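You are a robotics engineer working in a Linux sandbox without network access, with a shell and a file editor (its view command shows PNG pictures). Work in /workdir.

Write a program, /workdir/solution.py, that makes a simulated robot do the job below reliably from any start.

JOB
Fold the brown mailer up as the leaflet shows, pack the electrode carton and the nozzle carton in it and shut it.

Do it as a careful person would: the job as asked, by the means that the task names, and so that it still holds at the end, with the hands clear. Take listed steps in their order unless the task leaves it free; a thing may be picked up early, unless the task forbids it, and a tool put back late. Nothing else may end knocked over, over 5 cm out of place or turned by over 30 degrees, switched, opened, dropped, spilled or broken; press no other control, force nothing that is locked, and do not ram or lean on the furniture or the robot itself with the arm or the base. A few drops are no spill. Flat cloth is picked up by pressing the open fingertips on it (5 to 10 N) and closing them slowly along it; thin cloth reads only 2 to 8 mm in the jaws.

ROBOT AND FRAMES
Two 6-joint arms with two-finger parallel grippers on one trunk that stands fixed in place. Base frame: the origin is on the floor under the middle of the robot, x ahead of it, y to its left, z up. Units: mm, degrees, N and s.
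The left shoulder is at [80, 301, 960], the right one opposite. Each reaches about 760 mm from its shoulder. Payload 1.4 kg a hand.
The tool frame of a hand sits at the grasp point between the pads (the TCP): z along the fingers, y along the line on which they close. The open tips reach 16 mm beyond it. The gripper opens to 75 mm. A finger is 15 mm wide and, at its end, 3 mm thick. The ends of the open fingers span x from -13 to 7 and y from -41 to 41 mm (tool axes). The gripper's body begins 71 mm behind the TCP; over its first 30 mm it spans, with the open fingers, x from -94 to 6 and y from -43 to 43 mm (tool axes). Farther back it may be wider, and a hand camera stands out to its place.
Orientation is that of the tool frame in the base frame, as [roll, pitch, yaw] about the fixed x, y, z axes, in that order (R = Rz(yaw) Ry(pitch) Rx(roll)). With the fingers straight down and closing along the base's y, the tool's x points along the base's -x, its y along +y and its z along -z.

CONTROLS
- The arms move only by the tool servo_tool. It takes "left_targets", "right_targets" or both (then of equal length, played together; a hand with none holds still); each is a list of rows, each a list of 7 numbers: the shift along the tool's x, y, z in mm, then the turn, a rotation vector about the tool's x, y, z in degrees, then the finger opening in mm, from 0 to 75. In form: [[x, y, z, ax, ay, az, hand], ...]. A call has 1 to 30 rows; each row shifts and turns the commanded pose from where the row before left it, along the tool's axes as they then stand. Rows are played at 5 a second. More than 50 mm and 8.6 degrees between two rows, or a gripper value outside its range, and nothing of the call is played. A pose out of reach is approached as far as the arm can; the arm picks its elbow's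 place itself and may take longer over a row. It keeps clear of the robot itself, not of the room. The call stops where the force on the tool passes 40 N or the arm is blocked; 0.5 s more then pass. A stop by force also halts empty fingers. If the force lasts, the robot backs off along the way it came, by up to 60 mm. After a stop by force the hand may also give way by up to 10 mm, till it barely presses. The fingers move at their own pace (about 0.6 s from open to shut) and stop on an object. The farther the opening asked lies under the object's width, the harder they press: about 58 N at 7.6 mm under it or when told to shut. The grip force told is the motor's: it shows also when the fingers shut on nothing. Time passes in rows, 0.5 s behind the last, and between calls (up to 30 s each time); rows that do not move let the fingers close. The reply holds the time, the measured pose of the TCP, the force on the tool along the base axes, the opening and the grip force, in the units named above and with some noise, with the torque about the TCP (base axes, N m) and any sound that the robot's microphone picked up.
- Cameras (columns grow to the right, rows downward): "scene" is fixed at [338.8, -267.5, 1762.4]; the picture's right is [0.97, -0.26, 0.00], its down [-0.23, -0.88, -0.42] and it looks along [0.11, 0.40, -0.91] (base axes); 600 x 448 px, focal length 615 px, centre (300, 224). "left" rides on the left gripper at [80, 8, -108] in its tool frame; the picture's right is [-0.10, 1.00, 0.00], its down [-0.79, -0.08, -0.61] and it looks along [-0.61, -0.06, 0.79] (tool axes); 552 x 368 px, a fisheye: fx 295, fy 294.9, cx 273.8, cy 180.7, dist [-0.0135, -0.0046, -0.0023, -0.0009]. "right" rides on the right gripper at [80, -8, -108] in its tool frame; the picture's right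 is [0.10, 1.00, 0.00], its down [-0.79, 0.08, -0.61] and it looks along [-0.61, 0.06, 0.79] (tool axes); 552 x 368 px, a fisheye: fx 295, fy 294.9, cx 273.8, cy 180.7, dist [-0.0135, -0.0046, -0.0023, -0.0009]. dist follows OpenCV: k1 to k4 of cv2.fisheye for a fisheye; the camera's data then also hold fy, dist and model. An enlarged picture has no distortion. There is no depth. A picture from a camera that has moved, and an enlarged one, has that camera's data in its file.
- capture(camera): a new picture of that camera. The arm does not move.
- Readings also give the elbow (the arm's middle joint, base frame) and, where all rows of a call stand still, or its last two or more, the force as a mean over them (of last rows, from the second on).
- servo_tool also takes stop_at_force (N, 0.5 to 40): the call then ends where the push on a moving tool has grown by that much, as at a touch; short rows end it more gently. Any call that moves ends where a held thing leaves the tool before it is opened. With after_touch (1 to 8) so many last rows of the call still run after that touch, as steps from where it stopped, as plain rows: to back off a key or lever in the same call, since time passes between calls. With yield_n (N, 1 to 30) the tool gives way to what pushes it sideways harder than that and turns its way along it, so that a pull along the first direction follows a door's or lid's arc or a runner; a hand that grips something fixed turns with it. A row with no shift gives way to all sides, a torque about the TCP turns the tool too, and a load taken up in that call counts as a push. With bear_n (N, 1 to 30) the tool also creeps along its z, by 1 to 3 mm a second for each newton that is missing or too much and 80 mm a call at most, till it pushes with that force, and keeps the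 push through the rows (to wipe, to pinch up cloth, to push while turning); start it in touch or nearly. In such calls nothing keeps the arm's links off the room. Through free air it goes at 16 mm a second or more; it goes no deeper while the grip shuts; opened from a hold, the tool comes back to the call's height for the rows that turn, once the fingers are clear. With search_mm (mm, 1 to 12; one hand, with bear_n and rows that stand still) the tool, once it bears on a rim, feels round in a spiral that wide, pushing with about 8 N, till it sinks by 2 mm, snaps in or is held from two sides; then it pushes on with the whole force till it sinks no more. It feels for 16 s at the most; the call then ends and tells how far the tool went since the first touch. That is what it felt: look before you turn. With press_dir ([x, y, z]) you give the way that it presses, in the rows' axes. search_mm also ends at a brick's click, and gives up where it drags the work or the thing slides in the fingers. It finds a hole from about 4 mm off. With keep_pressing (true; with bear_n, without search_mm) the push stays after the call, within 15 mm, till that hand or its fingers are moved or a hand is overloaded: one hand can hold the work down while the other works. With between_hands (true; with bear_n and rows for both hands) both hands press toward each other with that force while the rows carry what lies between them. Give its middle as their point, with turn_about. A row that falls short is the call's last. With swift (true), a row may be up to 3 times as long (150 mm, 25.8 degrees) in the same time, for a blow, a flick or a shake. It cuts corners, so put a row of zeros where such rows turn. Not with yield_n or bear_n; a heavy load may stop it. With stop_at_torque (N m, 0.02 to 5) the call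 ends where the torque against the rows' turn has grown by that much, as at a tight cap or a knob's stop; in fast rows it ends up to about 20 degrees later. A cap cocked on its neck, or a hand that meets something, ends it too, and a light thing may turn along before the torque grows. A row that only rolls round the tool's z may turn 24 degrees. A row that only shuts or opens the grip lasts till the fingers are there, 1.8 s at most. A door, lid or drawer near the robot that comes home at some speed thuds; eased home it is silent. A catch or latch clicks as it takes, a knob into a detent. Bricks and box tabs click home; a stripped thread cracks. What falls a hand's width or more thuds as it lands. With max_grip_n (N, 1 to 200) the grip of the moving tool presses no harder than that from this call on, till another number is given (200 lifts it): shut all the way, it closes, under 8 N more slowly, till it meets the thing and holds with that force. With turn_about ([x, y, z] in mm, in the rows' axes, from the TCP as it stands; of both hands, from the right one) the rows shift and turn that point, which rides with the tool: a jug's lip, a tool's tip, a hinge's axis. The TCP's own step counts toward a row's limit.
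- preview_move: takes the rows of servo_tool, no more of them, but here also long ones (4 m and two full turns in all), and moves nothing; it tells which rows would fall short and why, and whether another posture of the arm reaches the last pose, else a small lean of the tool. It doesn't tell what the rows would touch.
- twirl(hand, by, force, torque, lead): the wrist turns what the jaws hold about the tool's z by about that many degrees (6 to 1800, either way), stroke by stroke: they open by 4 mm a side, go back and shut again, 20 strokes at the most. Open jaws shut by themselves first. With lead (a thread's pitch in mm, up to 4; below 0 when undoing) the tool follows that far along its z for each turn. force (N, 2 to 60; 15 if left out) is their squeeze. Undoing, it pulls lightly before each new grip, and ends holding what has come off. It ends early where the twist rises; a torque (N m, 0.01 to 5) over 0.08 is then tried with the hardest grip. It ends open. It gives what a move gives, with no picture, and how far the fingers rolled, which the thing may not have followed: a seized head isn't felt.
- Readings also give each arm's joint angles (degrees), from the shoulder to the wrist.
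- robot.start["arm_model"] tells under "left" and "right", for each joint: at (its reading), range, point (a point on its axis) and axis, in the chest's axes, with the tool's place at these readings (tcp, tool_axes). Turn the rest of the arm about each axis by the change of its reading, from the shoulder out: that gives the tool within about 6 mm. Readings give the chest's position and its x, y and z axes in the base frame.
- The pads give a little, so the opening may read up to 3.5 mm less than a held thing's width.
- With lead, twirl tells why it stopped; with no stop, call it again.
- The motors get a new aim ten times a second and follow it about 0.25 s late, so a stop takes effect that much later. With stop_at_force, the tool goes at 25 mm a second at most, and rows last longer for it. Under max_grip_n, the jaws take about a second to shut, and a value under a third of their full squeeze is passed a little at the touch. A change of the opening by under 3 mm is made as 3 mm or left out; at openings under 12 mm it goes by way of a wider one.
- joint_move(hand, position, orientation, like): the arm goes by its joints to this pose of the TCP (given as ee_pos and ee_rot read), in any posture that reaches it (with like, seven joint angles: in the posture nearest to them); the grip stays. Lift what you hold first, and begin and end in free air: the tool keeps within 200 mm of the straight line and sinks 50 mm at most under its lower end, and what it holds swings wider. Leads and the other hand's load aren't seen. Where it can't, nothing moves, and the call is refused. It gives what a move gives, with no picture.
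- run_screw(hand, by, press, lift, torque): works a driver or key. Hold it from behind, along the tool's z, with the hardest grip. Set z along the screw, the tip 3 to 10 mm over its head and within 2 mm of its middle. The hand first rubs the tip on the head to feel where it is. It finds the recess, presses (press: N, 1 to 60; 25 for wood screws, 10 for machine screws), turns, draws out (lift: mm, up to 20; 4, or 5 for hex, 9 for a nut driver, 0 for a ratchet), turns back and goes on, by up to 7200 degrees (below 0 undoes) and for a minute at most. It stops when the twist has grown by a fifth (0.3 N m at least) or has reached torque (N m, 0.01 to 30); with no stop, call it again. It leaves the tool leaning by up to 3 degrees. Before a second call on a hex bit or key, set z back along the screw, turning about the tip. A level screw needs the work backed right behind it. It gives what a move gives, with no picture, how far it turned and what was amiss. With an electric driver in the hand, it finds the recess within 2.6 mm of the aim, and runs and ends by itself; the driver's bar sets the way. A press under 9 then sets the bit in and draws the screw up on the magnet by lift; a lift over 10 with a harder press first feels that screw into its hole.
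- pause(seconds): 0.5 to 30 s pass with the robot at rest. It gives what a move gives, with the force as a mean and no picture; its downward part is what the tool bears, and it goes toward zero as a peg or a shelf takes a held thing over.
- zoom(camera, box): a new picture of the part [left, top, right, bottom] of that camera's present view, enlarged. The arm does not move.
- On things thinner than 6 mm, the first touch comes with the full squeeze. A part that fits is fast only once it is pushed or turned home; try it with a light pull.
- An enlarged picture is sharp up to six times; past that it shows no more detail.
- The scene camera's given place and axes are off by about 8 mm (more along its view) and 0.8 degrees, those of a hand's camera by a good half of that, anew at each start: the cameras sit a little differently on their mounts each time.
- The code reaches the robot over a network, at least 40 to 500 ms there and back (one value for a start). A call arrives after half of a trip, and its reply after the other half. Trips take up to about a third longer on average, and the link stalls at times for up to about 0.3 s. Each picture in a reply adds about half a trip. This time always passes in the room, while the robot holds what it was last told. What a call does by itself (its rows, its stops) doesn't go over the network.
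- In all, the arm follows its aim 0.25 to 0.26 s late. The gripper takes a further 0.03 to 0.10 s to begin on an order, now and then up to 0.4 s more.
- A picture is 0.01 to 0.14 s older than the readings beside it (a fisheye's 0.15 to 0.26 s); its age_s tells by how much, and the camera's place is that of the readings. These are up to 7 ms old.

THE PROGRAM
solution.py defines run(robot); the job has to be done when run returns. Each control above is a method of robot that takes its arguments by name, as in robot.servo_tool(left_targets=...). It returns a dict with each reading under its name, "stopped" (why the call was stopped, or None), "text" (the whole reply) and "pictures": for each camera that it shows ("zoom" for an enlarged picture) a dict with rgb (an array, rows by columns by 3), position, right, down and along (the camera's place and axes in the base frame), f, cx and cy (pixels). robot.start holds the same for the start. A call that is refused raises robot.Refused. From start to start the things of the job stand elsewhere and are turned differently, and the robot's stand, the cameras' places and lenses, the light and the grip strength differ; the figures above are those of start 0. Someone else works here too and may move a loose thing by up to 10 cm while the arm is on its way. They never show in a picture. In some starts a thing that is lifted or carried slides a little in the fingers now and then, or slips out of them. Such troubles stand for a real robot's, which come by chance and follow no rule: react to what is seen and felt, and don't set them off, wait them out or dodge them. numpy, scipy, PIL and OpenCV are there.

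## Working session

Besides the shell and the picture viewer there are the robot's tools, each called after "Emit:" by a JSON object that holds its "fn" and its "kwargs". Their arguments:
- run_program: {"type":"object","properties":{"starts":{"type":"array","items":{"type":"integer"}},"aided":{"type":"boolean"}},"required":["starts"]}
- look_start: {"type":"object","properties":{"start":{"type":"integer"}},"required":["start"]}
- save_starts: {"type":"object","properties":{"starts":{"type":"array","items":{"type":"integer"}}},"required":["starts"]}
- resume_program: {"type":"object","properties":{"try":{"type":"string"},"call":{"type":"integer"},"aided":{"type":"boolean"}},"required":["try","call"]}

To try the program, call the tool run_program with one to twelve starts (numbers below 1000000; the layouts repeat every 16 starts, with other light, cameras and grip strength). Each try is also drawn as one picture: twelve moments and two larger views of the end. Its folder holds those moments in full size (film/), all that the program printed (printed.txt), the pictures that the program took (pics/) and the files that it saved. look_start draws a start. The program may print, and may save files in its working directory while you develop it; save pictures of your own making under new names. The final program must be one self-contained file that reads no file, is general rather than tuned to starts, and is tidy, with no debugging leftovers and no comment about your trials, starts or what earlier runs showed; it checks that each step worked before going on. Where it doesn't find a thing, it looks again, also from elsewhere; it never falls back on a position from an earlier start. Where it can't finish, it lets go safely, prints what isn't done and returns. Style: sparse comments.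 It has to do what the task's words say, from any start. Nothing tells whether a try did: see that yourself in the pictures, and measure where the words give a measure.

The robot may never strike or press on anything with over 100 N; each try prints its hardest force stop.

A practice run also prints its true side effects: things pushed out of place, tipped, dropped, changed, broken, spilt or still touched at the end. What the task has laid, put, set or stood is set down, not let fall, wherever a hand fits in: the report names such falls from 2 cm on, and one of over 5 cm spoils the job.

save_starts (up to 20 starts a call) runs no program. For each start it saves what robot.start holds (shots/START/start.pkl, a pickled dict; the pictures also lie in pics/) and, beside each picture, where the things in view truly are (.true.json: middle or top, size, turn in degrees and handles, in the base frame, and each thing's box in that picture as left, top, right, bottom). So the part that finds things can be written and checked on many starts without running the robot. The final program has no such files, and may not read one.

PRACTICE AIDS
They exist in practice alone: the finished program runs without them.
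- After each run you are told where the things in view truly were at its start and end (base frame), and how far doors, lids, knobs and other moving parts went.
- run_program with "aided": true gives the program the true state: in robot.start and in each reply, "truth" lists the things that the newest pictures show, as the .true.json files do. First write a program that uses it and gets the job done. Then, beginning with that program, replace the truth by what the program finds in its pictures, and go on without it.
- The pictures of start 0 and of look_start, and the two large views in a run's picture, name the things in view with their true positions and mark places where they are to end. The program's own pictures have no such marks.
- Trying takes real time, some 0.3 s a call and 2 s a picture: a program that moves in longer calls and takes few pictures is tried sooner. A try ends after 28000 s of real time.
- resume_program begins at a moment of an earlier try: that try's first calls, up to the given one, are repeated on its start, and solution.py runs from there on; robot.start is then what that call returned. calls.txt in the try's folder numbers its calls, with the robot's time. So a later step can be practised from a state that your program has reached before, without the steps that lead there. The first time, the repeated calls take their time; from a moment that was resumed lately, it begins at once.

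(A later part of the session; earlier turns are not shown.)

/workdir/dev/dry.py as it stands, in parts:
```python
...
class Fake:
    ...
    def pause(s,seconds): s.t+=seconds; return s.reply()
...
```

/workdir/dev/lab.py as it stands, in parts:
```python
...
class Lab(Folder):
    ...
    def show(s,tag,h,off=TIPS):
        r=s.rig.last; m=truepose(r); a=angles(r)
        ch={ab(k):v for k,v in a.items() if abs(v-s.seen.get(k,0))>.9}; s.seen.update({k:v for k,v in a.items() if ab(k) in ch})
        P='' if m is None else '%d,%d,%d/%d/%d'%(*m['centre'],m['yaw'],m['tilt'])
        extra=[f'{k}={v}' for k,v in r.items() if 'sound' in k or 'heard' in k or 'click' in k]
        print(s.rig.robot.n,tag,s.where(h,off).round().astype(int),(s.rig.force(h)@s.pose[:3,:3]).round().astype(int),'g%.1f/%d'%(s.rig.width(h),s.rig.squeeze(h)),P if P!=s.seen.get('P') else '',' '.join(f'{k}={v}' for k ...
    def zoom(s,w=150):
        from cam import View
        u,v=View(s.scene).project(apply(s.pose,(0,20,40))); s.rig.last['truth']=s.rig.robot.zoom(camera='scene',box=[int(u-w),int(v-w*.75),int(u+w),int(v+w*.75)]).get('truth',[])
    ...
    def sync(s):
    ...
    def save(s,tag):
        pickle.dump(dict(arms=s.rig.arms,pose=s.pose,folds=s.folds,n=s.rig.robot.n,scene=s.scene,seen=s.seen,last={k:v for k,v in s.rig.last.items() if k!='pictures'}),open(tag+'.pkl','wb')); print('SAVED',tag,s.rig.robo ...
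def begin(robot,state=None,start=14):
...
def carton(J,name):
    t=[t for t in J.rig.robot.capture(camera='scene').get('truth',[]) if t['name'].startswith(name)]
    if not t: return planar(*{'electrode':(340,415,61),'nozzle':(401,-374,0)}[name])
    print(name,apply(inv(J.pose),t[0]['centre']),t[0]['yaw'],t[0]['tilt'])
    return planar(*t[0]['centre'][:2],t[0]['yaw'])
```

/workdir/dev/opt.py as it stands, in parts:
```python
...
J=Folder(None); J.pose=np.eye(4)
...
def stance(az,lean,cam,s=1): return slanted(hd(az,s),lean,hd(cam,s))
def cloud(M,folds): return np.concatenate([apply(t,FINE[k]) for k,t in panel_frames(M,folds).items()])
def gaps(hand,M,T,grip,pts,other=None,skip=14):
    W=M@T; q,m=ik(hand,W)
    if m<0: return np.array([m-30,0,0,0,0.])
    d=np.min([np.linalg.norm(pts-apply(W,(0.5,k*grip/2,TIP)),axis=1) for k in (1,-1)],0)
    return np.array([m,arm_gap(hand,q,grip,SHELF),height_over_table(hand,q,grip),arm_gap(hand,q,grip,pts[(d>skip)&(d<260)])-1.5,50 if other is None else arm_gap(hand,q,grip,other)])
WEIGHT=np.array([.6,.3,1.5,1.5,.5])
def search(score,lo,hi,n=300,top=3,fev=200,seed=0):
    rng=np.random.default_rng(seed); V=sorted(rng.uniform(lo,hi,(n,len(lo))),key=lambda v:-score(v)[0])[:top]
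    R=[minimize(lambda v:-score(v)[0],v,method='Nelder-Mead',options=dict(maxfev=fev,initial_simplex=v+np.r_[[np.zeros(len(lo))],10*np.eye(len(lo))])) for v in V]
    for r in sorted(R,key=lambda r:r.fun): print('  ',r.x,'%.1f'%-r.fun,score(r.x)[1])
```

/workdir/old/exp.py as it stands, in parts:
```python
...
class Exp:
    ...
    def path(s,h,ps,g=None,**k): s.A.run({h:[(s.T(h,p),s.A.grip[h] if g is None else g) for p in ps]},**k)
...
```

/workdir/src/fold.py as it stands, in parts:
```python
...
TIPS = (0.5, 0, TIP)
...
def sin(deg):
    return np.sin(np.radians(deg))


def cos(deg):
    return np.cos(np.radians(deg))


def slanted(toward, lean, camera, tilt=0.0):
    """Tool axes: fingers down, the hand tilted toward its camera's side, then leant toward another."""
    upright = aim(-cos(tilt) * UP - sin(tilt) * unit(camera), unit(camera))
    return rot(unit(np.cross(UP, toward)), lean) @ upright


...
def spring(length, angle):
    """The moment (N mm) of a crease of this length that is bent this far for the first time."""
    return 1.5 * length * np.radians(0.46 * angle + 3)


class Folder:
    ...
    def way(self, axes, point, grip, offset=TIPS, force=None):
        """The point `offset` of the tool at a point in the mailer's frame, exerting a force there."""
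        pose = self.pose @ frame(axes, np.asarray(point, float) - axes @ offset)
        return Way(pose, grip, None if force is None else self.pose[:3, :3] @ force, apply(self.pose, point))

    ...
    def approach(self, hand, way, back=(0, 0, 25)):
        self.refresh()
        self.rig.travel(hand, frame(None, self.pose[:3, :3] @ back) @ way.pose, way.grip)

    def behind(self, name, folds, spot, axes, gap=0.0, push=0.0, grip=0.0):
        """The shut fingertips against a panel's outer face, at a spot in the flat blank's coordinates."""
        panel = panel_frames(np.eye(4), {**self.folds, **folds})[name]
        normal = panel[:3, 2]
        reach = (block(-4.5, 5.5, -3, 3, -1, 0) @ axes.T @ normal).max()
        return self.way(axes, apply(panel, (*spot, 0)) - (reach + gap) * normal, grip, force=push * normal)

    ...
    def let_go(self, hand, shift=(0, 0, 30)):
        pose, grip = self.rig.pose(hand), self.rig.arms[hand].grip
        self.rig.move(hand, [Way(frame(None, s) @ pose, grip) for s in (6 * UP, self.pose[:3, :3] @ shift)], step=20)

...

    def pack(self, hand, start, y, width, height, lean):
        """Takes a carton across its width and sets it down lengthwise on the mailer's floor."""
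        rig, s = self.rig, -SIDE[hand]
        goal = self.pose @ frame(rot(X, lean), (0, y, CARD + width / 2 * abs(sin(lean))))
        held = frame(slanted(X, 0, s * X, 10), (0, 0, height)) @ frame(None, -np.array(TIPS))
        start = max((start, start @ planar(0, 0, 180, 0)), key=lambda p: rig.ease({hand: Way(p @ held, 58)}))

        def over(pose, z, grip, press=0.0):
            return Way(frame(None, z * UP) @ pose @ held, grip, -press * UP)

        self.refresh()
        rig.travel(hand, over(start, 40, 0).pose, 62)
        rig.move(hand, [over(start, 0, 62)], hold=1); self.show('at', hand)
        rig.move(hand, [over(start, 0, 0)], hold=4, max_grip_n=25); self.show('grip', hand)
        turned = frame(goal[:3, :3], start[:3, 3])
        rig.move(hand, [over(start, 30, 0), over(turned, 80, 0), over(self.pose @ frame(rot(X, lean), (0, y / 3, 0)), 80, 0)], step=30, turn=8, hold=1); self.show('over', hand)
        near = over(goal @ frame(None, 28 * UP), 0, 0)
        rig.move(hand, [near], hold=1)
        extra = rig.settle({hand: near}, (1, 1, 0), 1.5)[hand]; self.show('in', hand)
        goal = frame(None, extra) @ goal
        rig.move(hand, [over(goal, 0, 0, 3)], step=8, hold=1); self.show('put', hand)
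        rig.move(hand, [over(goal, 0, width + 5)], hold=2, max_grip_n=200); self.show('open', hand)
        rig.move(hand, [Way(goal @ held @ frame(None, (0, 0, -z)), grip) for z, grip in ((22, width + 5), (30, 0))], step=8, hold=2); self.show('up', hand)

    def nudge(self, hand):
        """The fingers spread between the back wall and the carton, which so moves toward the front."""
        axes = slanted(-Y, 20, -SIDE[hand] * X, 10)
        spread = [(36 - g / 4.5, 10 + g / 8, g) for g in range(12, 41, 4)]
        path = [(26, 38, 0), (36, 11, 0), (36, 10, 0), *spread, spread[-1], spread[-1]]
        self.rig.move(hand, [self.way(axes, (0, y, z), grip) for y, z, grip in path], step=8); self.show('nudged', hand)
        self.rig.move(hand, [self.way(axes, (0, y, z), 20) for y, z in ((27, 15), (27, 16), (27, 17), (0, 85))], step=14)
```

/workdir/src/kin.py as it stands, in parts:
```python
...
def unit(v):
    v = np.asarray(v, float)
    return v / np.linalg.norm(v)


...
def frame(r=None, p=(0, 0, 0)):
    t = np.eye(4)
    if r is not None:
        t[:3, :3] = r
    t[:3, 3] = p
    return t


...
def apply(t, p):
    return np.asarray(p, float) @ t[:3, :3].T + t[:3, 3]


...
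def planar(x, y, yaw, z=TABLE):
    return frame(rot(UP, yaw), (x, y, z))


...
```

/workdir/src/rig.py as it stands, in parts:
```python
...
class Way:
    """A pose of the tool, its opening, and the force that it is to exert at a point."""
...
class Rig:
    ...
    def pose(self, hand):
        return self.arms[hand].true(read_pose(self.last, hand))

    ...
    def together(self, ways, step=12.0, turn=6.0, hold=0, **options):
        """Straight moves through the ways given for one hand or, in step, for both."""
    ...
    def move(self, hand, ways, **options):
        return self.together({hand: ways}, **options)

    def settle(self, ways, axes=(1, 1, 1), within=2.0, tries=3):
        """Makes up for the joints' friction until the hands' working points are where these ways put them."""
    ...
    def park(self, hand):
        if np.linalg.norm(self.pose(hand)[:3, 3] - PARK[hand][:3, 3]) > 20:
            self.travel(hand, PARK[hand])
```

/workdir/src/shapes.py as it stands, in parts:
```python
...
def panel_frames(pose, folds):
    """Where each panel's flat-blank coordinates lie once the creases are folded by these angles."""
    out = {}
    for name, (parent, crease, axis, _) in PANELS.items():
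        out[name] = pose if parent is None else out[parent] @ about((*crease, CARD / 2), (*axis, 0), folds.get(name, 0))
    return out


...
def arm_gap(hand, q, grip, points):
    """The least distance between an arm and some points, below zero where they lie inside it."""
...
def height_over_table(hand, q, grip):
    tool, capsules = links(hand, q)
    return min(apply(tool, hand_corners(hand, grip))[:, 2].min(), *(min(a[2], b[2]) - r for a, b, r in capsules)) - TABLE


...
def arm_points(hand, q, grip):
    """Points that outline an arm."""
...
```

View /workdir/v/m.png

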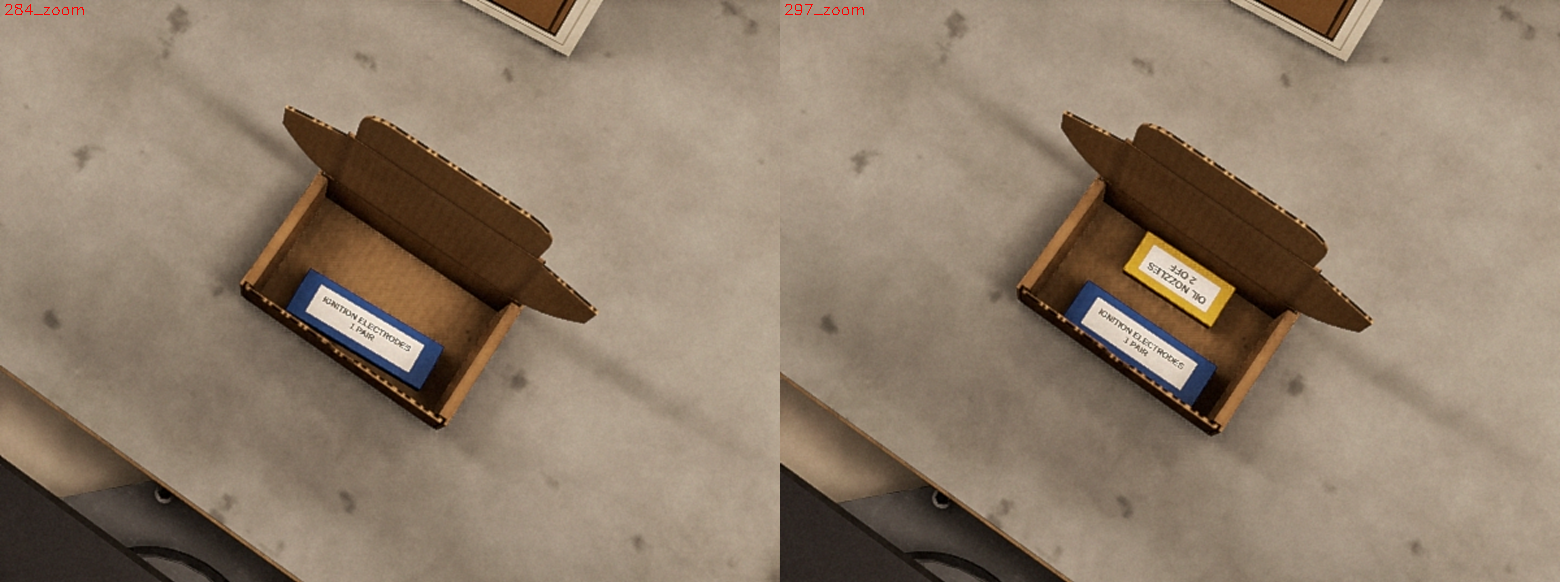

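```bash
cd /workdir; cat dev/opt.py dev/o_ear.py; cat > dev/o_wing.py <<'E'
import sys; sys.path.insert(0,'/workdir/src')
from fold import *
from scipy.optimize import differential_evolution as de
P=planar(410,0,-90)
base={k:90 for k in PANELS if k not in('floor','lid','tuck','left wing','right wing')}
def pts(folds,tip,skip=()):
    out=[]
    for n,t in panel_frames(P,folds).items():
        if n in skip: continue
        p=apply(t,PANEL_POINTS[n]); out.append(p[np.linalg.norm(p-tip,axis=1)>22])
    return np.concatenate(out)
def holder(s,tilt,x,lid,tuck,a=14):
    T=panel_frames(P,{**base,'lid':lid,'tuck':tuck})['tuck']
    axes=aim(-cos(tilt)*Y-sin(tilt)*s*X,s*X)
    return T@frame(axes,np.array([s*x,210+a,1.5])-axes@TIPS)
s=1
print('holder: margin for (lid,tuck)')
for tilt in (15,30,45,60):
  for x in (15,45):
    row=[]
    for lid,tuck in ((-4,0),(45,0),(60,0),(70,0),(-10,100),(-20,100),(-30,100),(-40,100),(0,90)):
        T=holder(s,tilt,x,lid,tuck); q,m=ik('right',T)
        F={**base,'lid':lid,'tuck':tuck,'left wing':88,'right wing':88}
        row.append('%3d/%3d/%3d'%(m,min(arm_gap('right',q,3,SHELF),height_over_table('right',q,3)),arm_gap('right',q,3,pts(F,apply(T,TIPS),('tuck',)))))
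    print(tilt,x,*row)
E
python3 dev/o_wing.py
```

```text
import sys; sys.path.insert(0,'/workdir/src')
from fold import *
from scipy.optimize import minimize
np.set_printoptions(precision=0,suppress=True,linewidth=170)
FINE={name: level(fill(p[3], 4.0), CARD / 2) for name, p in PANELS.items()}
J=Folder(None); J.pose=np.eye(4)
def hd(az,s=1): return np.array([s*cos(az),sin(az),0])
def stance(az,lean,cam,s=1): return slanted(hd(az,s),lean,hd(cam,s))
def cloud(M,folds): return np.concatenate([apply(t,FINE[k]) for k,t in panel_frames(M,folds).items()])
def gaps(hand,M,T,grip,pts,other=None,skip=14):
    W=M@T; q,m=ik(hand,W)
    if m<0: return np.array([m-30,0,0,0,0.])
    d=np.min([np.linalg.norm(pts-apply(W,(0.5,k*grip/2,TIP)),axis=1) for k in (1,-1)],0)
    return np.array([m,arm_gap(hand,q,grip,SHELF),height_over_table(hand,q,grip),arm_gap(hand,q,grip,pts[(d>skip)&(d<260)])-1.5,50 if other is None else arm_gap(hand,q,grip,other)])
WEIGHT=np.array([.6,.3,1.5,1.5,.5])
def search(score,lo,hi,n=300,top=3,fev=200,seed=0):
    rng=np.random.default_rng(seed); V=sorted(rng.uniform(lo,hi,(n,len(lo))),key=lambda v:-score(v)[0])[:top]
    R=[minimize(lambda v:-score(v)[0],v,method='Nelder-Mead',options=dict(maxfev=fev,initial_simplex=v+np.r_[[np.zeros(len(lo))],10*np.eye(len(lo))])) for v in V]
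    for r in sorted(R,key=lambda r:r.fun): print('  ',r.x,'%.1f'%-r.fun,score(r.x)[1])
from opt import *
M=planar(405,0,-90); F={'back':81,'lid':-5,'tuck':10,'front':79}
H=J.way(stance(200,30,190),(-38,-5,3),0).pose; qh,m=ik('left',M@H); other=arm_points('left',qh,0)
print('holder',gaps('left',M,H,0,cloud(M,F),skip=25))
for name,sy in (('right front ear',-1),('right back ear',1)):
    A=(0,30,60,95,128); P=[cloud(M,{**F,name:a}) for a in A]; J.folds=F
    def score(v):
        g=np.array([gaps('right',M,J.behind(name,{name:a},(121,sy*82),stance(*(v[:3]+(v[-3:]-v[:3])*a/128))).pose,0,p,other,skip=30) for a,p in zip(A,P)])
        return (g*WEIGHT).min()+.02*(g*WEIGHT).min(1).mean()-.005*abs(v[:3]-v[-3:]).sum(),g.min(0)
    print(name); search(score,(-120,0,-200),(120,70,20),n=250,top=2,fev=120)
    search(score,(-90,10,-180)*2,(90,70,0)*2,n=400,top=3,fev=300)
holder: margin for (lid,tuck)
15 15 -26/ 50/ 10  49/ 50/ 16  36/ 36/ 16  30/-13/ 16   0/ 23/ 12  22/ 50/ 12  44/ 50/ 12  50/ 50/ 12  -1/  7/ 12
15 45  -2/ 50/ 14  43/ 50/ 14  29/ 36/ 14  24/-11/ 14  -4/ 19/ 12  18/ 50/ 12  40/ 50/ 12  48/ 50/ 12  -6/  4/ 12
30 15  17/ 50/ 16  37/ 50/ 16  24/ 37/ 16   9/ -6/ 16  -5/ 25/ 11  14/ 50/ 11  33/ 50/ 11  45/ 50/ 11  -7/  9/ 12
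30 45  18/ 50/ 15  32/ 50/ 15  18/ 37/ 15   2/ -7/ 15 -10/ 22/  2  10/ 50/  2  31/ 50/  2  44/ 50/  2 -12/  6/  5
45 15  35/ 50/ 14  28/ 50/ 14  17/ 32/ 14  -7/-18/ 14  -8/ 39/  8   8/ 50/  8  26/ 50/  8  43/ 50/  8 -11/ 23/ 12
45 45  33/ 50/ 13  24/ 50/ 13  12/ 32/ 13 -13/-19/ 13 -12/ 36/ -4   6/ 50/ -4  24/ 50/ -4  41/ 50/ -4 -15/ 20/  4
60 15  32/ 50/ 13  24/ 50/ 13   6/ 17/ 13 -17/-26/ 13  -7/ 50/ -5   7/ 50/ -5  22/ 50/ -5  36/ 50/ -5 -10/ 48/ -2
60 45  30/ 50/ 14  21/ 50/ 14   4/ 17/ 14 -23/-30/ 14 -10/ 50/ -3   5/ 50/ -3  21/ 50/ -3  36/ 50/ -3 -13/ 46/  2
```

```bash
cd /workdir/dev; cat > o_wing2.py <<'E'
from opt import *
M=planar(410,0,-90); F={**{k:90 for k in PANELS if k not in('floor','lid','tuck','left wing','right wing')},'lid':2}
s=-1; tilt=33
T=panel_frames(M,F)['tuck']; axes=aim(-cos(tilt)*Y-sin(tilt)*s*X,s*X); H=T@frame(axes,np.array([s*20,224,1.5])-axes@TIPS)
qh,m=ik('left',H); other=arm_points('left',qh,3); print(m)
name='right wing'; A=(0,30,60,95,125,150); P=[cloud(M,{**F,name:a}) for a in A]; J.folds=F
def score(v):
    g=np.array([gaps('right',M,J.behind(name,{name:a},(112,168),stance(*(v[:3]+(v[-3:]-v[:3])*a/150))).pose,0,p,other,skip=22) for a,p in zip(A,P)])
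    return (g*WEIGHT*(1,1,.5,3,1)).min()+.02*(g*WEIGHT).min(1).mean()-.005*abs(v[:3]-v[-3:]).sum(),g.min(0)
search(score,(-60,30,-200),(60,90,100),n=200,top=2,fev=100)
search(score,(0,30,-180,-60,30,-180),(70,90,60,20,90,60),n=300,top=4,fev=250)
E
time python3 o_wing2.py
```

```text
34.30164166130862
   [ -26.   77. -130.] 13.2 [22. 50. 74.  3. 50.]
   [ -29.   78. -100.] 12.8 [21. 50. 88.  3. 50.]
   [  9.  59. -15.  -9.  71.  -4.] 14.9 [25. 50. 60.  3. 50.]
   [   4.   63.  -52.  -33.   68. -120.] 14.6 [ 25.  50. 103.   3.  50.]
   [   7.   62.  -20.    7.   62. -164.] 14.5 [26. 50. 65.  4. 50.]
   [   5.   64. -142.  -87.   69.  -96.] 13.9 [24. 50. 62.  3. 29.]
real	0m43.928s
user	0m42.767s
sys	0m1.319s
```

```bash
cd /workdir; python3 - <<'E'
s=open('src/fold.py').read()
s=s.replace("def pack(self, hand, start, y, width, height, lean):","def pack(self, hand, start, y, width, height, lean, clear=0.0):")
s=s.replace("(0, y, CARD + width / 2 * abs(sin(lean))))","(0, y, CARD + clear + width / 2 * abs(sin(lean))))")
s=s.replace("near = over(goal @ frame(None, 28 * UP), 0, 0)","near = over(goal, 20, 0)")
s=s.replace("rig.settle({hand: near}, (1, 1, 0), 1.5)","rig.settle({hand: near}, within=1.5)")
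s=s.replace("over(goal, 0, 0, 3)], step=8","over(goal, 0, 0, 0 if clear else 2)], step=8")
s=s.replace("range(12, 41, 4)","(*range(12, 37, 4), 39)")
s+='''
    def on_tuck(self, s, lid, tuck, grip=0.0, force=None):
        """The hand at the end s pinches the tuck flap from its free edge."""
        panel = panel_frames(np.eye(4), {**self.folds, 'lid': lid, 'tuck': tuck})['tuck']
        axes = panel[:3, :3] @ aim(-cos(33) * Y - sin(33) * s * X, s * X)
        return self.way(axes, apply(panel, (20 * s, 226, CARD / 2)), grip, force=force)

    def wing(self, s):
        rig, hand, holder, name = self.rig, END[s], END[-s], f'{END[s]} wing'
        lid = self.folds.get('lid', 0)
        self.approach(holder, self.on_tuck(-s, lid, 0, 36), back=(-25 * s, 0, 45))
        rig.move(holder, [self.on_tuck(-s, lid, 0, 36)], hold=1)
        rig.move(holder, [self.on_tuck(-s, lid, 0, 0)], hold=3, max_grip_n=200); self.show('pinch', holder)
        rig.move(holder, [self.on_tuck(-s, 0, 0, 0, -9 * UP)], step=4, hold=1); self.show('hold', holder)
        self.folds['lid'] = 0

        def at(angle, gap=0.0, load=1.0):
            axes = stance(*np.add((14, 70, -100), np.multiply((-39, 2, -15), angle / 150)), s)
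            return self.behind(name, {name: angle}, (110 * s, 170), axes, gap, load * spring(91, max(60, angle)) / 33)

        def both(ways):
            return {hand: ways, holder: [self.on_tuck(-s, 0, 0, 0, -9 * UP - way.force @ self.pose[:3, :3] * 0.7) for way in ways]}

        self.approach(hand, at(0, 12, 0), back=(30 * s, 5, 10))
        rig.together(both([at(0, 12, 0)] + [at(a) for a in range(0, 61, 12)]), step=10); self.show('60', hand)
        rig.together(both([at(a) for a in range(72, 145, 12)] + [at(148)]), step=10, hold=6); self.show('top', hand); self.show('top', holder); self.zoom()
        rig.together(both([at(a, 0, max(0, a - 85) / 60) for a in range(145, 80, -15)] + [at(75, 10, 0)]), step=12); self.show('off', hand)
        self.folds[name] = 88
        self.let_go(hand, (25 * s, 0, 10))

    def drop_tuck(self, s, lid, tuck):
        hand = END[s]
        self.rig.move(hand, [self.on_tuck(s, lid, tuck)], step=5)
        self.rig.move(hand, [self.on_tuck(s, lid, tuck, 34)], hold=2); self.show('open', hand)
        self.folds.update(lid=lid, tuck=tuck)
        self.let_go(hand, -55 * (inv(self.pose) @ self.rig.pose(hand))[:3, 2])

    def bend_tuck(self, s):
        hand = END[s]
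        for lid, tuck in ((-8, 30), (-16, 60), (-24, 90), (-28, 105)):
            self.rig.move(hand, [self.on_tuck(s, lid, tuck, 0, -9 * UP)], step=10, turn=4, hold=1); self.show('bend', hand)
        self.zoom()
        self.rig.move(hand, [self.on_tuck(s, lid, tuck, 0, -7 * UP) for lid, tuck in ((-15, 85), (0, 68), (10, 60))], step=10, turn=4); self.show('back', hand)
        self.drop_tuck(s, 10, 60)
'''
open('src/fold.py','w').write(s)
E
cat > solution.py <<'E'
import sys; sys.path.insert(0,'/workdir/dev')
from lab import *
def run(robot):
    J=begin(robot,(57,229)); rig=J.rig; L,R=HANDS
    J.pack(R,planar(401,-374,0),26,36,8,16,8); J.let_go(R,(0,-25,60)); rig.park(R); J.sync(); carton(J,'electrode'); carton(J,'nozzle'); J.save('packed')
    J.wing(1); J.drop_tuck(-1,0,0); rig.park(L); rig.park(R); J.sync(); J.save('wing1')
    J.wing(-1); rig.park(L); J.save('wing2'); J.bend_tuck(1); rig.park(R); J.sync(); J.show('end',R); J.save('tuck')
E
python3 dev/dry.py 14 | grep -A1 -E "DRY|Err|Trouble"
```

```text
DRY: {'tuck': -1}
245 pinch [-20  61 176] [0 0 0] g0.0/0  
DRY: {'tuck': -5}
246 hold [-20  56 176] [0 0 0] g0.0/0  Traceback (most recent call last):
  File "/workdir/dev/dry.py", line 47, in <module>
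    os.chdir('/tmp'); f=Fake(int(sys.argv[1])); t=time.time(); m.run(f); print('calls',f.n,'time',round(f.t),'cpu',round(time.time()-t))
                                                               ~~~~~^^^
  File "/workdir/solution.py", line 6, in run
    J.wing(1); J.drop_tuck(-1,0,0); rig.park(L); rig.park(R); J.sync(); J.save('wing1')
    ~~~~~~^^^
  File "/workdir/src/fold.py", line 379, in wing
    self.approach(hand, at(0, 12, 0), back=(30 * s, 5, 10))
    ~~~~~~~~~~~~~^^^^^^^^^^^^^^^^^^^^^^^^^^^^^^^^^^^^^^^^^^
  File "/workdir/src/fold.py", line 55, in approach
    self.rig.travel(hand, frame(None, self.pose[:3, :3] @ back) @ way.pose, way.grip)
    ~~~~~~~~~~~~~~~^^^^^^^^^^^^^^^^^^^^^^^^^^^^^^^^^^^^^^^^^^^^^^^^^^^^^^^^^^^^^^^^^^
  File "/workdir/src/rig.py", line 179, in travel
    raise Trouble(f'the {hand} hand cannot reach {pose[:3, 3].round()}')
rig.Trouble: the right hand cannot reach [ 496. -149.  875.]
```

```bash
cd /workdir/dev; cat > o_wing3.py <<'E'
from opt import *
F={**{k:90 for k in PANELS if k not in('floor','lid','tuck','left wing','right wing')},'lid':0}; J.folds=F
name='right wing'
for X0 in (395,420):
  M=planar(X0,0,-90); print(X0)
  for az in (8,14,20):
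    for lean in (55,65,75):
        print(az,lean,[int(ik('right',M@frame(None,(25,3,8))@J.behind(name,{name:0},(110,170),stance(az,lean,cam),12).pose)[1]) for cam in range(-160,61,20)])
E
python3 o_wing3.py
```

```text
395
8 55 [25, 22, 20, 18, 18, 19, 20, 23, 25, 11, -9, -30]
8 65 [19, 17, 14, 13, 12, 13, 15, 17, 20, 3, -18, -39]
8 75 [7, 3, 0, -1, -1, 0, 1, 3, 6, -12, -33, -55]
14 55 [13, 10, 7, 5, 4, 5, 7, 9, 12, 7, -13, -34]
14 65 [4, 1, -2, -5, -6, -5, -3, 0, 3, -3, -24, -46]
14 75 [-11, -17, -27, -35, -36, -35, -26, -19, -15, -20, -42, -60]
20 55 [2, -1, -6, -12, -16, -14, -9, -4, 0, 3, -16, -37]
20 65 [-9, -15, -29, -36, -38, -37, -32, -20, -13, -9, -28, -49]
20 75 [-29, -46, -58, -65, -68, -68, -63, -54, -41, -29, -45, -57]
420
8 55 [19, 16, 13, 11, 10, 11, 13, 17, 20, 11, -9, -31]
8 65 [13, 10, 6, 4, 3, 4, 7, 11, 14, 2, -18, -40]
8 75 [0, -5, -11, -20, -20, -14, -8, -3, 0, -12, -33, -55]
14 55 [6, 1, -4, -17, -19, -17, -4, 1, 6, 7, -13, -35]
14 65 [-3, -11, -24, -30, -32, -30, -24, -10, -4, -3, -24, -46]
14 75 [-28, -43, -53, -60, -61, -60, -54, -44, -27, -20, -42, -60]
20 55 [-7, -22, -33, -40, -42, -41, -36, -26, -10, -4, -16, -38]
20 65 [-29, -43, -54, -61, -63, -62, -57, -48, -35, -20, -28, -50]
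20 75 [-57, -71, -83, -90, -93, -93, -88, -79, -67, -53, -45, -57]
```

```bash
cd /workdir; python3 - <<'E'
s=open('src/fold.py').read()
s=s.replace("self.on_tuck(-s, 0, 0, 0, -9 * UP)], step=4","self.on_tuck(-s, 12, 0, 0, -9 * UP)], step=6")
s=s.replace("self.folds['lid'] = 0\n","self.folds['lid'] = 12\n")
s=s.replace("self.on_tuck(-s, 0, 0, 0, -9 * UP - way","self.on_tuck(-s, 12, 0, 0, -9 * UP - way")
s=s.replace("np.add((14, 70, -100), np.multiply((-39, 2, -15), angle / 150))","np.add((2, 58, -70), np.multiply((-32, 10, -40), angle / 150))")
open('src/fold.py','w').write(s)
E
sed -i 's/J.drop_tuck(-1,0,0)/J.drop_tuck(-1,5,0)/' solution.py
python3 dev/dry.py 14 | grep -A1 -E "DRY|Err|Trouble"
```

```text
DRY: {'tuck': -1}
245 pinch [-20  61 176] [0 0 0] g0.0/0  
DRY: {'tuck': -5}
246 hold [-20  32 174] [0 0 0] g0.0/0  
DRY: {'tuck': -1, 'right wing': -3}
248 60 [ 98  16 114] [0 0 0] g0.0/0  
DRY: {'tuck': -1, 'right wing': -8, 'lid': 5}
249 top [ 51  20 115] [0 0 0] g0.0/0  
--
DRY: {'tuck': -1, 'lid': 6, 'right wing': -8}
251 off [100  14 114] [0 0 0] g0.0/0  
DRY: {'tuck': -5}
DRY: {'tuck': -2}
254 open [-20  46 176] [0 0 0] g38.0/0  
--
DRY: {'tuck': 0}
261 pinch [ 20  46 176] [0 0 0] g0.0/0  
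DRY: {'tuck': -5}
262 hold [ 20  32 174] [0 0 0] g0.0/0  
DRY: {'tuck': 0, 'left wing': -3}
264 60 [-98  16 114] [0 0 0] g0.0/0  
DRY: {'left wing': -8, 'tuck': 0, 'lid': 5}
265 top [-51  20 115] [0 0 0] g0.0/0  
--
DRY: {'lid': 6, 'left wing': -8, 'tuck': 0}
267 off [-100   14  114] [0 0 0] g0.0/0  
--
DRY: {'tuck': -5}
270 bend [ 20  64 174] [0 0 0] g0.0/0  
DRY: {'tuck': -9}
271 bend [ 20  72 167] [0 0 0] g0.0/0  
DRY: {'tuck': -9, 'lid': 1}
272 bend [ 20  81 157] [0 0 0] g0.0/0  
DRY: {'lid': -6, 'tuck': -9, 'right wing': 0}
273 bend [ 20  87 151] [0 0 0] g0.0/0  
DRY: {'lid': -6, 'tuck': -9, 'right wing': 5}
275 back [ 20  23 165] [0 0 0] g0.0/0  
```

Emit:
{"fn": "resume_program", "kwargs": {"try": "057_start14", "call": 229, "aided": true}}

```text
start 14: the program ran to its end; ended at 617 s after 52 calls; force stops 0; side effects: none; picture: runs/058_start14/film.png
truly, at the start (base frame, mm): brown mailer middle [374.0, 60.0, 741.0], turned -86.0 degrees; electrode carton middle [340.0, 415.0, 748.0], turned 61.0 degrees; brown mailer inside top [378.0, 61.0, 743.0], turned -86.0 degrees; nozzle carton middle [440.0, -198.0, 748.0], turned 62.0 degrees; brown mailer left wall top middle [362.0, 211.0, 741.0], turned to -0.0 degrees (shut 90.0, open 0.0); brown mailer left outer wall middle [365.0, 178.0, 741.0], turned to -0.0 degrees (shut 90.0, open 0.0); brown mailer right front ear middle [303.0, -53.0, 741.0], turned to -0.0 degrees (shut 90.0, open 0.0); brown mailer left inner wall middle [360.0, 243.0, 741.0], turned to -0.0 degrees (shut 90.0, open 0.0); brown mailer left front ear middle [286.0, 161.0, 741.0], turned to -0.0 degrees (shut 90.0, open 0.0); brown mailer left back ear middle [445.0, 174.0, 741.0], turned to 0.0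 degrees (shut 90.0, open 0.0); brown mailer front wall middle [293.0, 54.0, 741.0], turned to 0.0 degrees (shut 90.0, open 0.0); brown mailer right outer wall middle [383.0, -57.0, 741.0], turned to -0.0 degrees (shut 90.0, open 0.0); brown mailer right wall top middle [385.0, -90.0, 741.0], turned to -0.0 degrees (shut 90.0, open 0.0); brown mailer right inner wall middle [388.0, -122.0, 741.0], turned to -0.0 degrees (shut 90.0, open 0.0); brown mailer back wall middle [455.0, 67.0, 741.0], turned to -0.0 degrees (shut 90.0, open 0.0); brown mailer left lid wing middle [526.0, 171.0, 741.0], turned to 0.0 degrees (shut 90.0, open 0.0)
truly, at the end (base frame, mm): brown mailer middle [443.0, 5.0, 741.0], turned -89.0 degrees; electrode carton middle [438.0, 3.0, 751.0], turned -89.0 degrees; brown mailer inside top [447.0, 5.0, 743.0], turned -89.0 degrees; nozzle carton middle [475.0, 3.0, 751.0], turned 91.0 degrees; brown mailer left lid wing middle [449.0, 83.0, 831.0], turned to 87.5 degrees (shut 90.0, open 0.0); brown mailer left wall top middle [442.0, 90.0, 800.0], turned to 94.6 degrees (shut 90.0, open 0.0); brown mailer left front ear middle [413.0, 89.0, 770.0], turned to 89.4 degrees (shut 90.0, open 0.0); brown mailer right lid wing middle [451.0, -73.0, 831.0], turned to 87.6 degrees (shut 90.0, open 0.0); brown mailer right wall top middle [445.0, -80.0, 800.0], turned to 94.6 degrees (shut 90.0, open 0.0); brown mailer left outer wall middle [442.0, 93.0, 771.0], turned to 89.5 degrees (shut 90.0, open 0.0); brown mailer right outer wall middle [445.0, -84.0, 771.0], turned to 89.5 degrees (shut 90.0, open 0.0); brown mailer left inner wall middle [442.0, 86.0, 771.0], turned to 84.7 degrees (shut 90.0, open 0.0); brown mailer right inner wall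 middle [445.0, -77.0, 771.0], turned to 84.7 degrees (shut 90.0, open 0.0)
truly, parts that move: brown mailer left wall top turns from 90 (shut) to 0 (open) degrees: -0 at the start, -0 to 94.9 on the way, 94.6 at the end; brown mailer left outer wall turns from 90 (shut) to 0 (open) degrees: -0 at the start, -0 to 89.5 on the way, 89.5 at the end; brown mailer right front ear turns from 90 (shut) to 0 (open) degrees: -0 at the start, -0 to -0 on the way, -0 at the end; brown mailer left inner wall turns from 90 (shut) to 0 (open) degrees: -0 at the start, -0 to 84.7 on the way, 84.7 at the end; brown mailer left front ear turns from 90 (shut) to 0 (open) degrees: -0 at the start, -0 to 89.4 on the way, 89.4 at the end; brown mailer left back ear turns from 90 (shut) to 0 (open) degrees: 0 at the start, 0 to 0 on the way, 0 at the end; brown mailer front wall turns from 90 (shut) to 0 (open) degrees: 0 at the start, 0 to 89.5 on the way, 89.5 at the end; brown mailer right outer wall turns from 90 (shut) to 0 (open) degrees: -0 at the start, -0 to 89.5 on the way, 89.5 at the end
231 at [379 -11  11] [0 0 1] g61.8/0  lid=-3.7 tuck=-0.6
232 grip [379 -11  11] [0 0 0] g35.6/22  
233 over [-1  5 92] [ 1 -2 -1] g35.6/22  
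235 in [ 0 24 44] [ 2 -1 -1] g35.4/23  
236 put [ 0 24 24] [0 0 0] g35.4/22  
237 open [-1 25 25] [-1  1  0] g40.5/0  
238 up [ 4 19 51] [-2  2 -1] g0.0/39  
electrode [  3. -22.  11.] -86.0 0
nozzle [ 2. 25. 11.] 90.0 0
SAVED packed 243
246 pinch [-19  61 178] [0 1 1] g1.9/58 412,6,742/-90/0 
247 hold [-20  31 173] [ 0  0 14] g1.9/59 413,6,742/-90/0 lid=11.2
249 60 [ 98  21 117] [ 3  6 -2] g0.0/38 413,6,741/-90/0 Rwing=50.8 tuck=-3.3 lid=13.4
250 top [ 51  22 121] [ 1 -2  0] g0.0/38 413,5,742/-89/0 Rwing=159.5
250 top [-19  27 172] [-2  0 12] g1.9/59  
252 off [ 99  15 118] [-1 -1  0] g0.0/39 413,5,741/-89/0 Rwing=87.7
255 open [-20  47 179] [-1 -4 -1] g34.0/0  tuck=-0.4 lid=3.9
SAVED wing1 259
262 pinch [ 21  45 180] [0 1 1] g1.9/59  
263 hold [ 21  33 176] [ 1  0 14] g1.9/58 413,5,742/-89/0 tuck=1.5 lid=9.7
265 60 [-99  18 116] [-2  3  1] g0.0/45 413,5,741/-89/0 tuck=-0.7 Lwing=52.4 lid=11.2
266 top [-50  24 121] [-1  0  0] g0.0/45 413,5,742/-89/0 Lwing=160.8
266 top [ 20  29 175] [ 5 -2 12] g1.9/59  
268 off [-99  15 117] [ 0 -2  0] g0.0/44 413,6,742/-89/0 Lwing=87.6
SAVED wing2 270
271 bend [ 21  60 169] [-1  0  7] g1.9/58 420,6,765/-89/28 tuck=10.7 lid=36.6
272 bend [ 22  57 147] [-1 -1  3] g1.9/58 434,6,781/-89/51 tuck=16.5 lid=71.1
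273 bend [ 22  70 134] [ 1 -1  4] g1.9/59 444,6,787/-88/63 tuck=45.7 lid=76.6 Lwing=88.6
274 bend [ 21  79 127] [-1  0  4] g1.9/58 448,6,789/-88/68 tuck=62.1
276 back [ 22  18 152] [0 0 4] g1.9/59 420,5,763/-89/25 tuck=37.6 lid=52.7
278 open [ 20  23 165] [ 0  0 -1] g34.0/0 444,6,741/-89/0 tuck=29.8 lid=34.1 Lwing=87.6
281 end [ 443 -178  215] [-1 -1 -1] g34.0/0 443,5,741/-89/0 
SAVED tuck 281
```

```bash
cd /workdir/dev; cat > o_tuck.py <<'E'
from opt import *
M=planar(410,0,-90); F={**{k:90 for k in PANELS if k not in('floor','lid','tuck')}}; J.folds=F
S=((12,0),(-8,40),(-18,75),(-25,100),(0,70),(15,55))
other=np.concatenate([arm_points('right',ik('right',M@J.on_tuck(1,l,t).pose)[0],3) for l,t in S])
print([int(ik('right',M@J.on_tuck(1,l,t).pose)[1]) for l,t in S])
P=np.concatenate([cloud(M,{**F,'lid':l,'tuck':t}) for l,t in (S[0],S[3],S[5])])
def score(v):
    g=gaps('left',M,J.way(stance(*v[:3]),(np.clip(v[3],-48,0),np.clip(v[4],-28,-14),21),0).pose,0,P,other,skip=5)
    return (g*(.6,.3,1.5,1.5,.5)).min(),g
search(score,(180,20,120,-50,-28),(280,65,320,-10,-14),n=300,top=4,fev=150)
E
time python3 o_tuck.py
```

```text
[51, 57, 44, 21, 30, 27]
   [268.  66. 179. -44. -53.] -5.8 [ 35. -19.  16.  -4.  20.]
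   [254.  62. 174. -14. -31.] -6.2 [ 34. -21.  17.  -4.   3.]
   [244.  63. 153. -10. -32.] -7.1 [ 21. -22.  18.  -5.   3.]
   [243.  59. 166. -45. -28.] -7.9 [ 23. -16.  17.  -5.  16.]
real	0m14.109s
user	0m13.369s
sys	0m0.853s
```

```bash
cd /workdir/dev; cat > o_tuck.py <<'E'
from opt import *
M=planar(410,0,-90); F={**{k:90 for k in PANELS if k not in('floor','lid','tuck')}}; J.folds=F
S=((-2,0),(-12,40),(-22,75),(-27,100),(-15,70))
other=np.concatenate([arm_points('right',ik('right',M@J.on_tuck(1,l,t).pose)[0],3) for l,t in S])
print([int(ik('right',M@J.on_tuck(1,l,t).pose)[1]) for l,t in S])
P=np.concatenate([cloud(M,{**F,'lid':l,'tuck':t}) for l,t in (S[0],S[3],S[4])])
def score(v):
    g=gaps('left',M,J.way(stance(*v[:3]),(np.clip(v[3],-48,0),np.clip(v[4],-26,-14),21),0).pose,0,P,other,skip=5)
    return (g*(.6,.3,1.5,1.5,.5)).min(),g
search(score,(180,20,120,-50,-28),(280,65,320,-10,-14),n=300,top=3,fev=150)
print('front pinch')
def score(v):
    g=gaps('left',M,J.way(slanted(-Y,0,-X,v[0]),(v[1],-51.5,np.clip(v[2],20,42)),0).pose,20,P,other,skip=50)
    return (g*(.6,.3,1.5,1.5,.5)).min(),g
search(score,(0,-60,25),(60,-20,42),n=60,top=2,fev=80)
print('side pinch')
def score(v):
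    g=gaps('left',M,J.way(slanted(-X,0,-Y,v[0]),(-85,v[1],np.clip(v[2],20,44)),0).pose,22,P,other,skip=50)
    return (g*(.6,.3,1.5,1.5,.5)).min(),g
search(score,(0,-35,25),(50,-10,42),n=60,top=2,fev=80)
E
time python3 o_tuck.py
```

```text
[25, 57, 49, 25, 45]
   [215.  41. 225. -11. -10.] -0.6 [51. 50. 17. -0. -1.]
   [178.  25. 129. -30. -11.] -1.6 [15. 50. 18. -1. -3.]
   [180.  36. 159.  -5. -30.] -2.2 [49. 50. 17.  5. -4.]
front pinch
   [ 57. -55.  40.] 15.0 [37. 50. 20. 13. 31.]
   [ 56. -55.  47.] 15.0 [38. 50. 24. 14. 31.]
side pinch
   [ 58. -51.  48.] 11.8 [27. 39. 21. 28. 24.]
   [ 58. -51.  49.] 11.8 [27. 39. 21. 28. 24.]
real	0m18.023s
user	0m17.332s
sys	0m0.892s
```

```bash
cd /workdir; python3 - <<'E'
s=open('src/fold.py').read()
i=s.index("    def bend_tuck(")
s=s[:i]+'''    def bend_tuck(self, s):
        """One hand holds the front wall while the other, which has the tuck flap, turns it over."""
        rig, hand, holder = self.rig, END[s], END[-s]
        axes = slanted(-Y, 0, -s * X, 50)

        def wall(grip, force=0 * UP):
            return self.way(axes, (-38 * s, -52, 44), grip, force=force)

        rig.move(hand, [self.on_tuck(s, 0, 0, 0, -4 * UP)], step=6)
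        self.folds['lid'] = 0
        self.approach(holder, wall(28), back=(-22 * s, 0, 26))
        rig.move(holder, [wall(28)], hold=1)
        rig.move(holder, [wall(0)], hold=3, max_grip_n=200)
        rig.move(holder, [wall(0, -8 * UP - 1.5 * Y)], step=5); self.show('wall', holder)
        for lid, tuck in ((-8, 30), (-16, 60), (-23, 85), (-27, 102)):
            rig.move(hand, [self.on_tuck(s, lid, tuck, 0, 2.5 * Y - 3 * UP)], step=10, turn=4, hold=1); self.show('bend', hand)
        self.zoom()
        rig.move(hand, [self.on_tuck(s, -12, 75), self.on_tuck(s, -4, 60)], step=10, turn=4); self.show('back', hand)
        rig.move(holder, [wall(0), wall(28)], hold=2)
        self.let_go(holder, (-35 * s, -5, 32))
        rig.park(holder)
        self.drop_tuck(s, 12, 58)

    def on_corner(self, s, lid, tuck, gap=0.0):
        """One fingertip on the lid and one on the tuck flap, astride their crease."""
        panels = panel_frames(np.eye(4), {**self.folds, 'lid': lid, 'tuck': tuck})
        back, front = apply(panels['lid'], (0, 178, 0)), apply(panels['tuck'], (0, 242, 0))
        across = unit(back - front)
        axes = slanted(-Y, np.degrees(np.arcsin(across[2])), s * X, 20)
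        return self.way(axes, (back + front) / 2 - (gap + 2) * unit(axes[:, 2] * (0, 1, 1)), np.linalg.norm(back - front))

    def close(self, s):
        rig, hand = self.rig, END[s]
        rest = self.folds['tuck']

        def leading(lid, gap=0.0):
            tip = apply(panel_frames(np.eye(4), {**self.folds, 'lid': lid})['tuck'], (0, 242, 0))
            ready = self.on_corner(s, 54, rest)
            axes = (inv(self.pose) @ ready.pose)[:3, :3]
            return self.way(axes, tip + (gap + 2) * UP, ready.grip, (0.5, -np.sign(axes[1, 1]) * ready.grip / 2, TIP))

        first = int(self.folds['lid'])
        self.approach(hand, leading(first, 8), back=(0, 0, 15))
        rig.move(hand, [leading(first, 8)] + [leading(a) for a in range(first, 53, 6)] + [self.on_corner(s, 54, rest)], step=8, hold=1); self.show('half', hand)
        for lid, tuck in ((53, 75), (52, 90), (52, 104), (52, 118)):
            rig.move(hand, [self.on_corner(s, lid, tuck)], step=4, turn=3, hold=1); self.show('pinch', hand)
        self.zoom()
        for lid, tuck in ((60, 118), (67, 118)):
            rig.move(hand, [self.on_corner(s, lid, tuck)], step=5, turn=3, hold=1); self.show('enter', hand)
        pose = rig.arms[hand].command
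        last = self.on_corner(s, 67, 118)
        rig.move(hand, [Way(frame(None, self.pose[:3, :3] @ (0, -8, 0)) @ last.pose, last.grip + 14)], hold=2); self.show('open', hand)
        self.let_go(hand, (0, -5, 45)); self.show('off', hand)

        def top(lid, gap=0.0, press=0.0):
            panel = panel_frames(np.eye(4), {**self.folds, 'lid': lid})['lid']
            return self.way(slanted(-Y, 5, s * X, 15), apply(panel, (0, 192, -gap - 1.5)), 0, force=press * panel[:3, 2])

        rig.move(hand, [top(62, 25), top(62, 15), top(62, 5)] + [top(a, 0, 3) for a in range(66, 91, 6)], step=6, hold=1); self.show('shut', hand)
        rig.move(hand, [top(90, 0, 10)], step=3, hold=3); self.show('press', hand)
        self.let_go(hand, (0, 0, 50)); self.show('off', hand)
'''
open('src/fold.py','w').write(s)
E
cat > solution.py <<'E'
import sys; sys.path.insert(0,'/workdir/dev')
from lab import *
def run(robot):
    J=begin(robot,(58,270)); rig=J.rig; L,R=HANDS
    J.bend_tuck(1); rig.park(R); J.sync(); J.show('end',R); J.save('tuck')
    if type(robot).__name__=='Fake': J.folds.update(lid=10,tuck=58)
    J.close(1); rig.park(R); J.sync(); rig.robot.pause(seconds=10); J.sync(); J.show('end',R)
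E
python3 dev/dry.py 14 
```

```text
DRY: {'tuck': -6}
DRY: {'front': -1}
DRY: {'front': -1}
275 wall [-38 -52  44] [0 0 0] g0.0/0  
DRY: {'tuck': -6}
276 bend [ 20  64 174] [0 0 0] g0.0/0  
DRY: {'tuck': -5}
277 bend [ 20  72 167] [0 0 0] g0.0/0  
DRY: {'tuck': -4, 'other': 14, 'lid': 2}
278 bend [ 20  80 159] [0 0 0] g0.0/0  
DRY: {'other': 5, 'lid': -4, 'tuck': -5, 'right wing': 4}
279 bend [ 20  85 152] [0 0 0] g0.0/0  
DRY: {'other': 2, 'lid': -4, 'tuck': -4}
281 back [ 20  49 169] [0 0 0] g0.0/0  
DRY: {'other': 11, 'front': -1}
DRY: {'other': 11}
286 open [ 20  20 164] [0 0 0] g38.0/0  
289 end [ 443 -149  214] [0 0 0] g38.0/0  
SAVED tuck 289Traceback (most recent call last):
  File "/workdir/dev/dry.py", line 47, in <module>
    os.chdir('/tmp'); f=Fake(int(sys.argv[1])); t=time.time(); m.run(f); print('calls',f.n,'time',round(f.t),'cpu',round(time.time()-t))
                                                               ~~~~~^^^
  File "/workdir/solution.py", line 7, in run
    J.close(1); rig.park(R); J.sync(); rig.robot.pause(seconds=10); J.sync(); J.show('end',R)
    ~~~~~~~^^^
  File "/workdir/src/fold.py", line 435, in close
    self.approach(hand, leading(first, 8), back=(0, 0, 15))
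    ~~~~~~~~~~~~~^^^^^^^^^^^^^^^^^^^^^^^^^^^^^^^^^^^^^^^^^^
  File "/workdir/src/fold.py", line 55, in approach
    self.rig.travel(hand, frame(None, self.pose[:3, :3] @ back) @ way.pose, way.grip)
    ~~~~~~~~~~~~~~~^^^^^^^^^^^^^^^^^^^^^^^^^^^^^^^^^^^^^^^^^^^^^^^^^^^^^^^^^^^^^^^^^^
  File "/workdir/src/rig.py", line 179, in travel
    raise Trouble(f'the {hand} hand cannot reach {pose[:3, 3].round()}')
rig.Trouble: the right hand cannot reach [453.   0. 949.]
```

```bash
cd /workdir; python3 - <<'E'
s=open('src/fold.py').read()
s=s.replace("apply(panel, (20 * s, 226, CARD / 2))","apply(panel, (32 * s, 226, CARD / 2))")
s=s.replace("(-38 * s, -52, 44)","(-41 * s, -52, 44)").replace("slanted(-Y, 0, -s * X, 50)","slanted(-Y, 0, -s * X, 48)")
s=s.replace("s * X, 20)\n        return self.way(axes, (back + front) / 2 - (gap + 2)","s * X, 32)\n        return self.way(axes, (back + front) / 2 - (gap + 3)")
s=s.replace("(0, 178, 0)","(8 * s, 178, 0)").replace("(0, 242, 0)","(8 * s, 242, 0)").replace("tip + (gap + 2) * UP","tip + (gap + 3) * UP")
s=s.replace("self.drop_tuck(s, 12, 58)","self.drop_tuck(s, 20, 56)")
open('src/fold.py','w').write(s)
E
cat > solution.py <<'E'
import sys; sys.path.insert(0,'/workdir/dev')
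from lab import *
def run(robot):
    J=begin(robot,(58,259)); rig=J.rig; L,R=HANDS
    J.wing(-1); rig.park(L); J.save('wing2')
    J.bend_tuck(1); rig.park(R); J.sync(); J.show('end',R); J.save('tuck')
    if type(robot).__name__=='Fake': J.folds.update(lid=10,tuck=58)
    J.close(1); rig.park(R); J.sync(); rig.robot.pause(seconds=10); J.sync(); J.show('end',R)
E
python3 dev/dry.py 14 | tail -42
```

```text
DRY: {'tuck': -5}
DRY: {'front': -1}
DRY: {'front': -1}
275 wall [-41 -52  44] [0 0 0] g0.0/0  
DRY: {'tuck': -6}
276 bend [ 32  64 174] [0 0 0] g0.0/0  
DRY: {'tuck': -5}
277 bend [ 32  72 167] [0 0 0] g0.0/0  
DRY: {'tuck': -4, 'other': 20, 'lid': 2}
278 bend [ 32  80 159] [0 0 0] g0.0/0  
DRY: {'other': 8, 'lid': -4, 'tuck': -6, 'right wing': 0}
279 bend [ 32  85 152] [0 0 0] g0.0/0  
DRY: {'other': 7, 'lid': -4, 'tuck': -4, 'right wing': 6}
281 back [ 32  49 169] [0 0 0] g0.0/0  
DRY: {'other': 16, 'front': -1}
DRY: {'other': 13}
286 open [ 32   6 159] [0 0 0] g38.0/0  
289 end [ 446 -144  214] [0 0 0] g38.0/0  
SAVED tuck 289
DRY: {'tuck': -9, 'lid': 3}
291 half [  8 -28 110] [0 0 0] g61.4/0  
DRY: {'tuck': -8}
292 pinch [  8 -26 107] [0 0 0] g56.6/0  
DRY: {'tuck': -8}
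293 pinch [  8 -23 105] [0 0 0] g51.4/0  
DRY: {'tuck': -9}
294 pinch [  8 -20 103] [0 0 0] g45.8/0  
DRY: {'tuck': -8}
295 pinch [  8 -17 101] [0 0 0] g39.5/0  
DRY: {'tuck': -3}
297 enter [  8 -22  91] [0 0 0] g39.5/0  
298 enter [  8 -25  82] [0 0 0] g39.5/0  
299 open [  8 -33  82] [0 0 0] g53.5/0  
300 off [  8 -38 127] [0 0 0] g53.5/0  
DRY: {'tuck': -12}
301 shut [  0 -29  65] [0 0 0] g0.0/0  
DRY: {'tuck': -12}
302 press [  0 -29  65] [0 0 0] g0.0/0  
DRY: {'tuck': -12}
303 off [  0 -29 115] [0 0 0] g0.0/0  
307 end [ 446 -143  214] [0 0 0] g0.0/0  
calls 50 time 103 cpu 4
```

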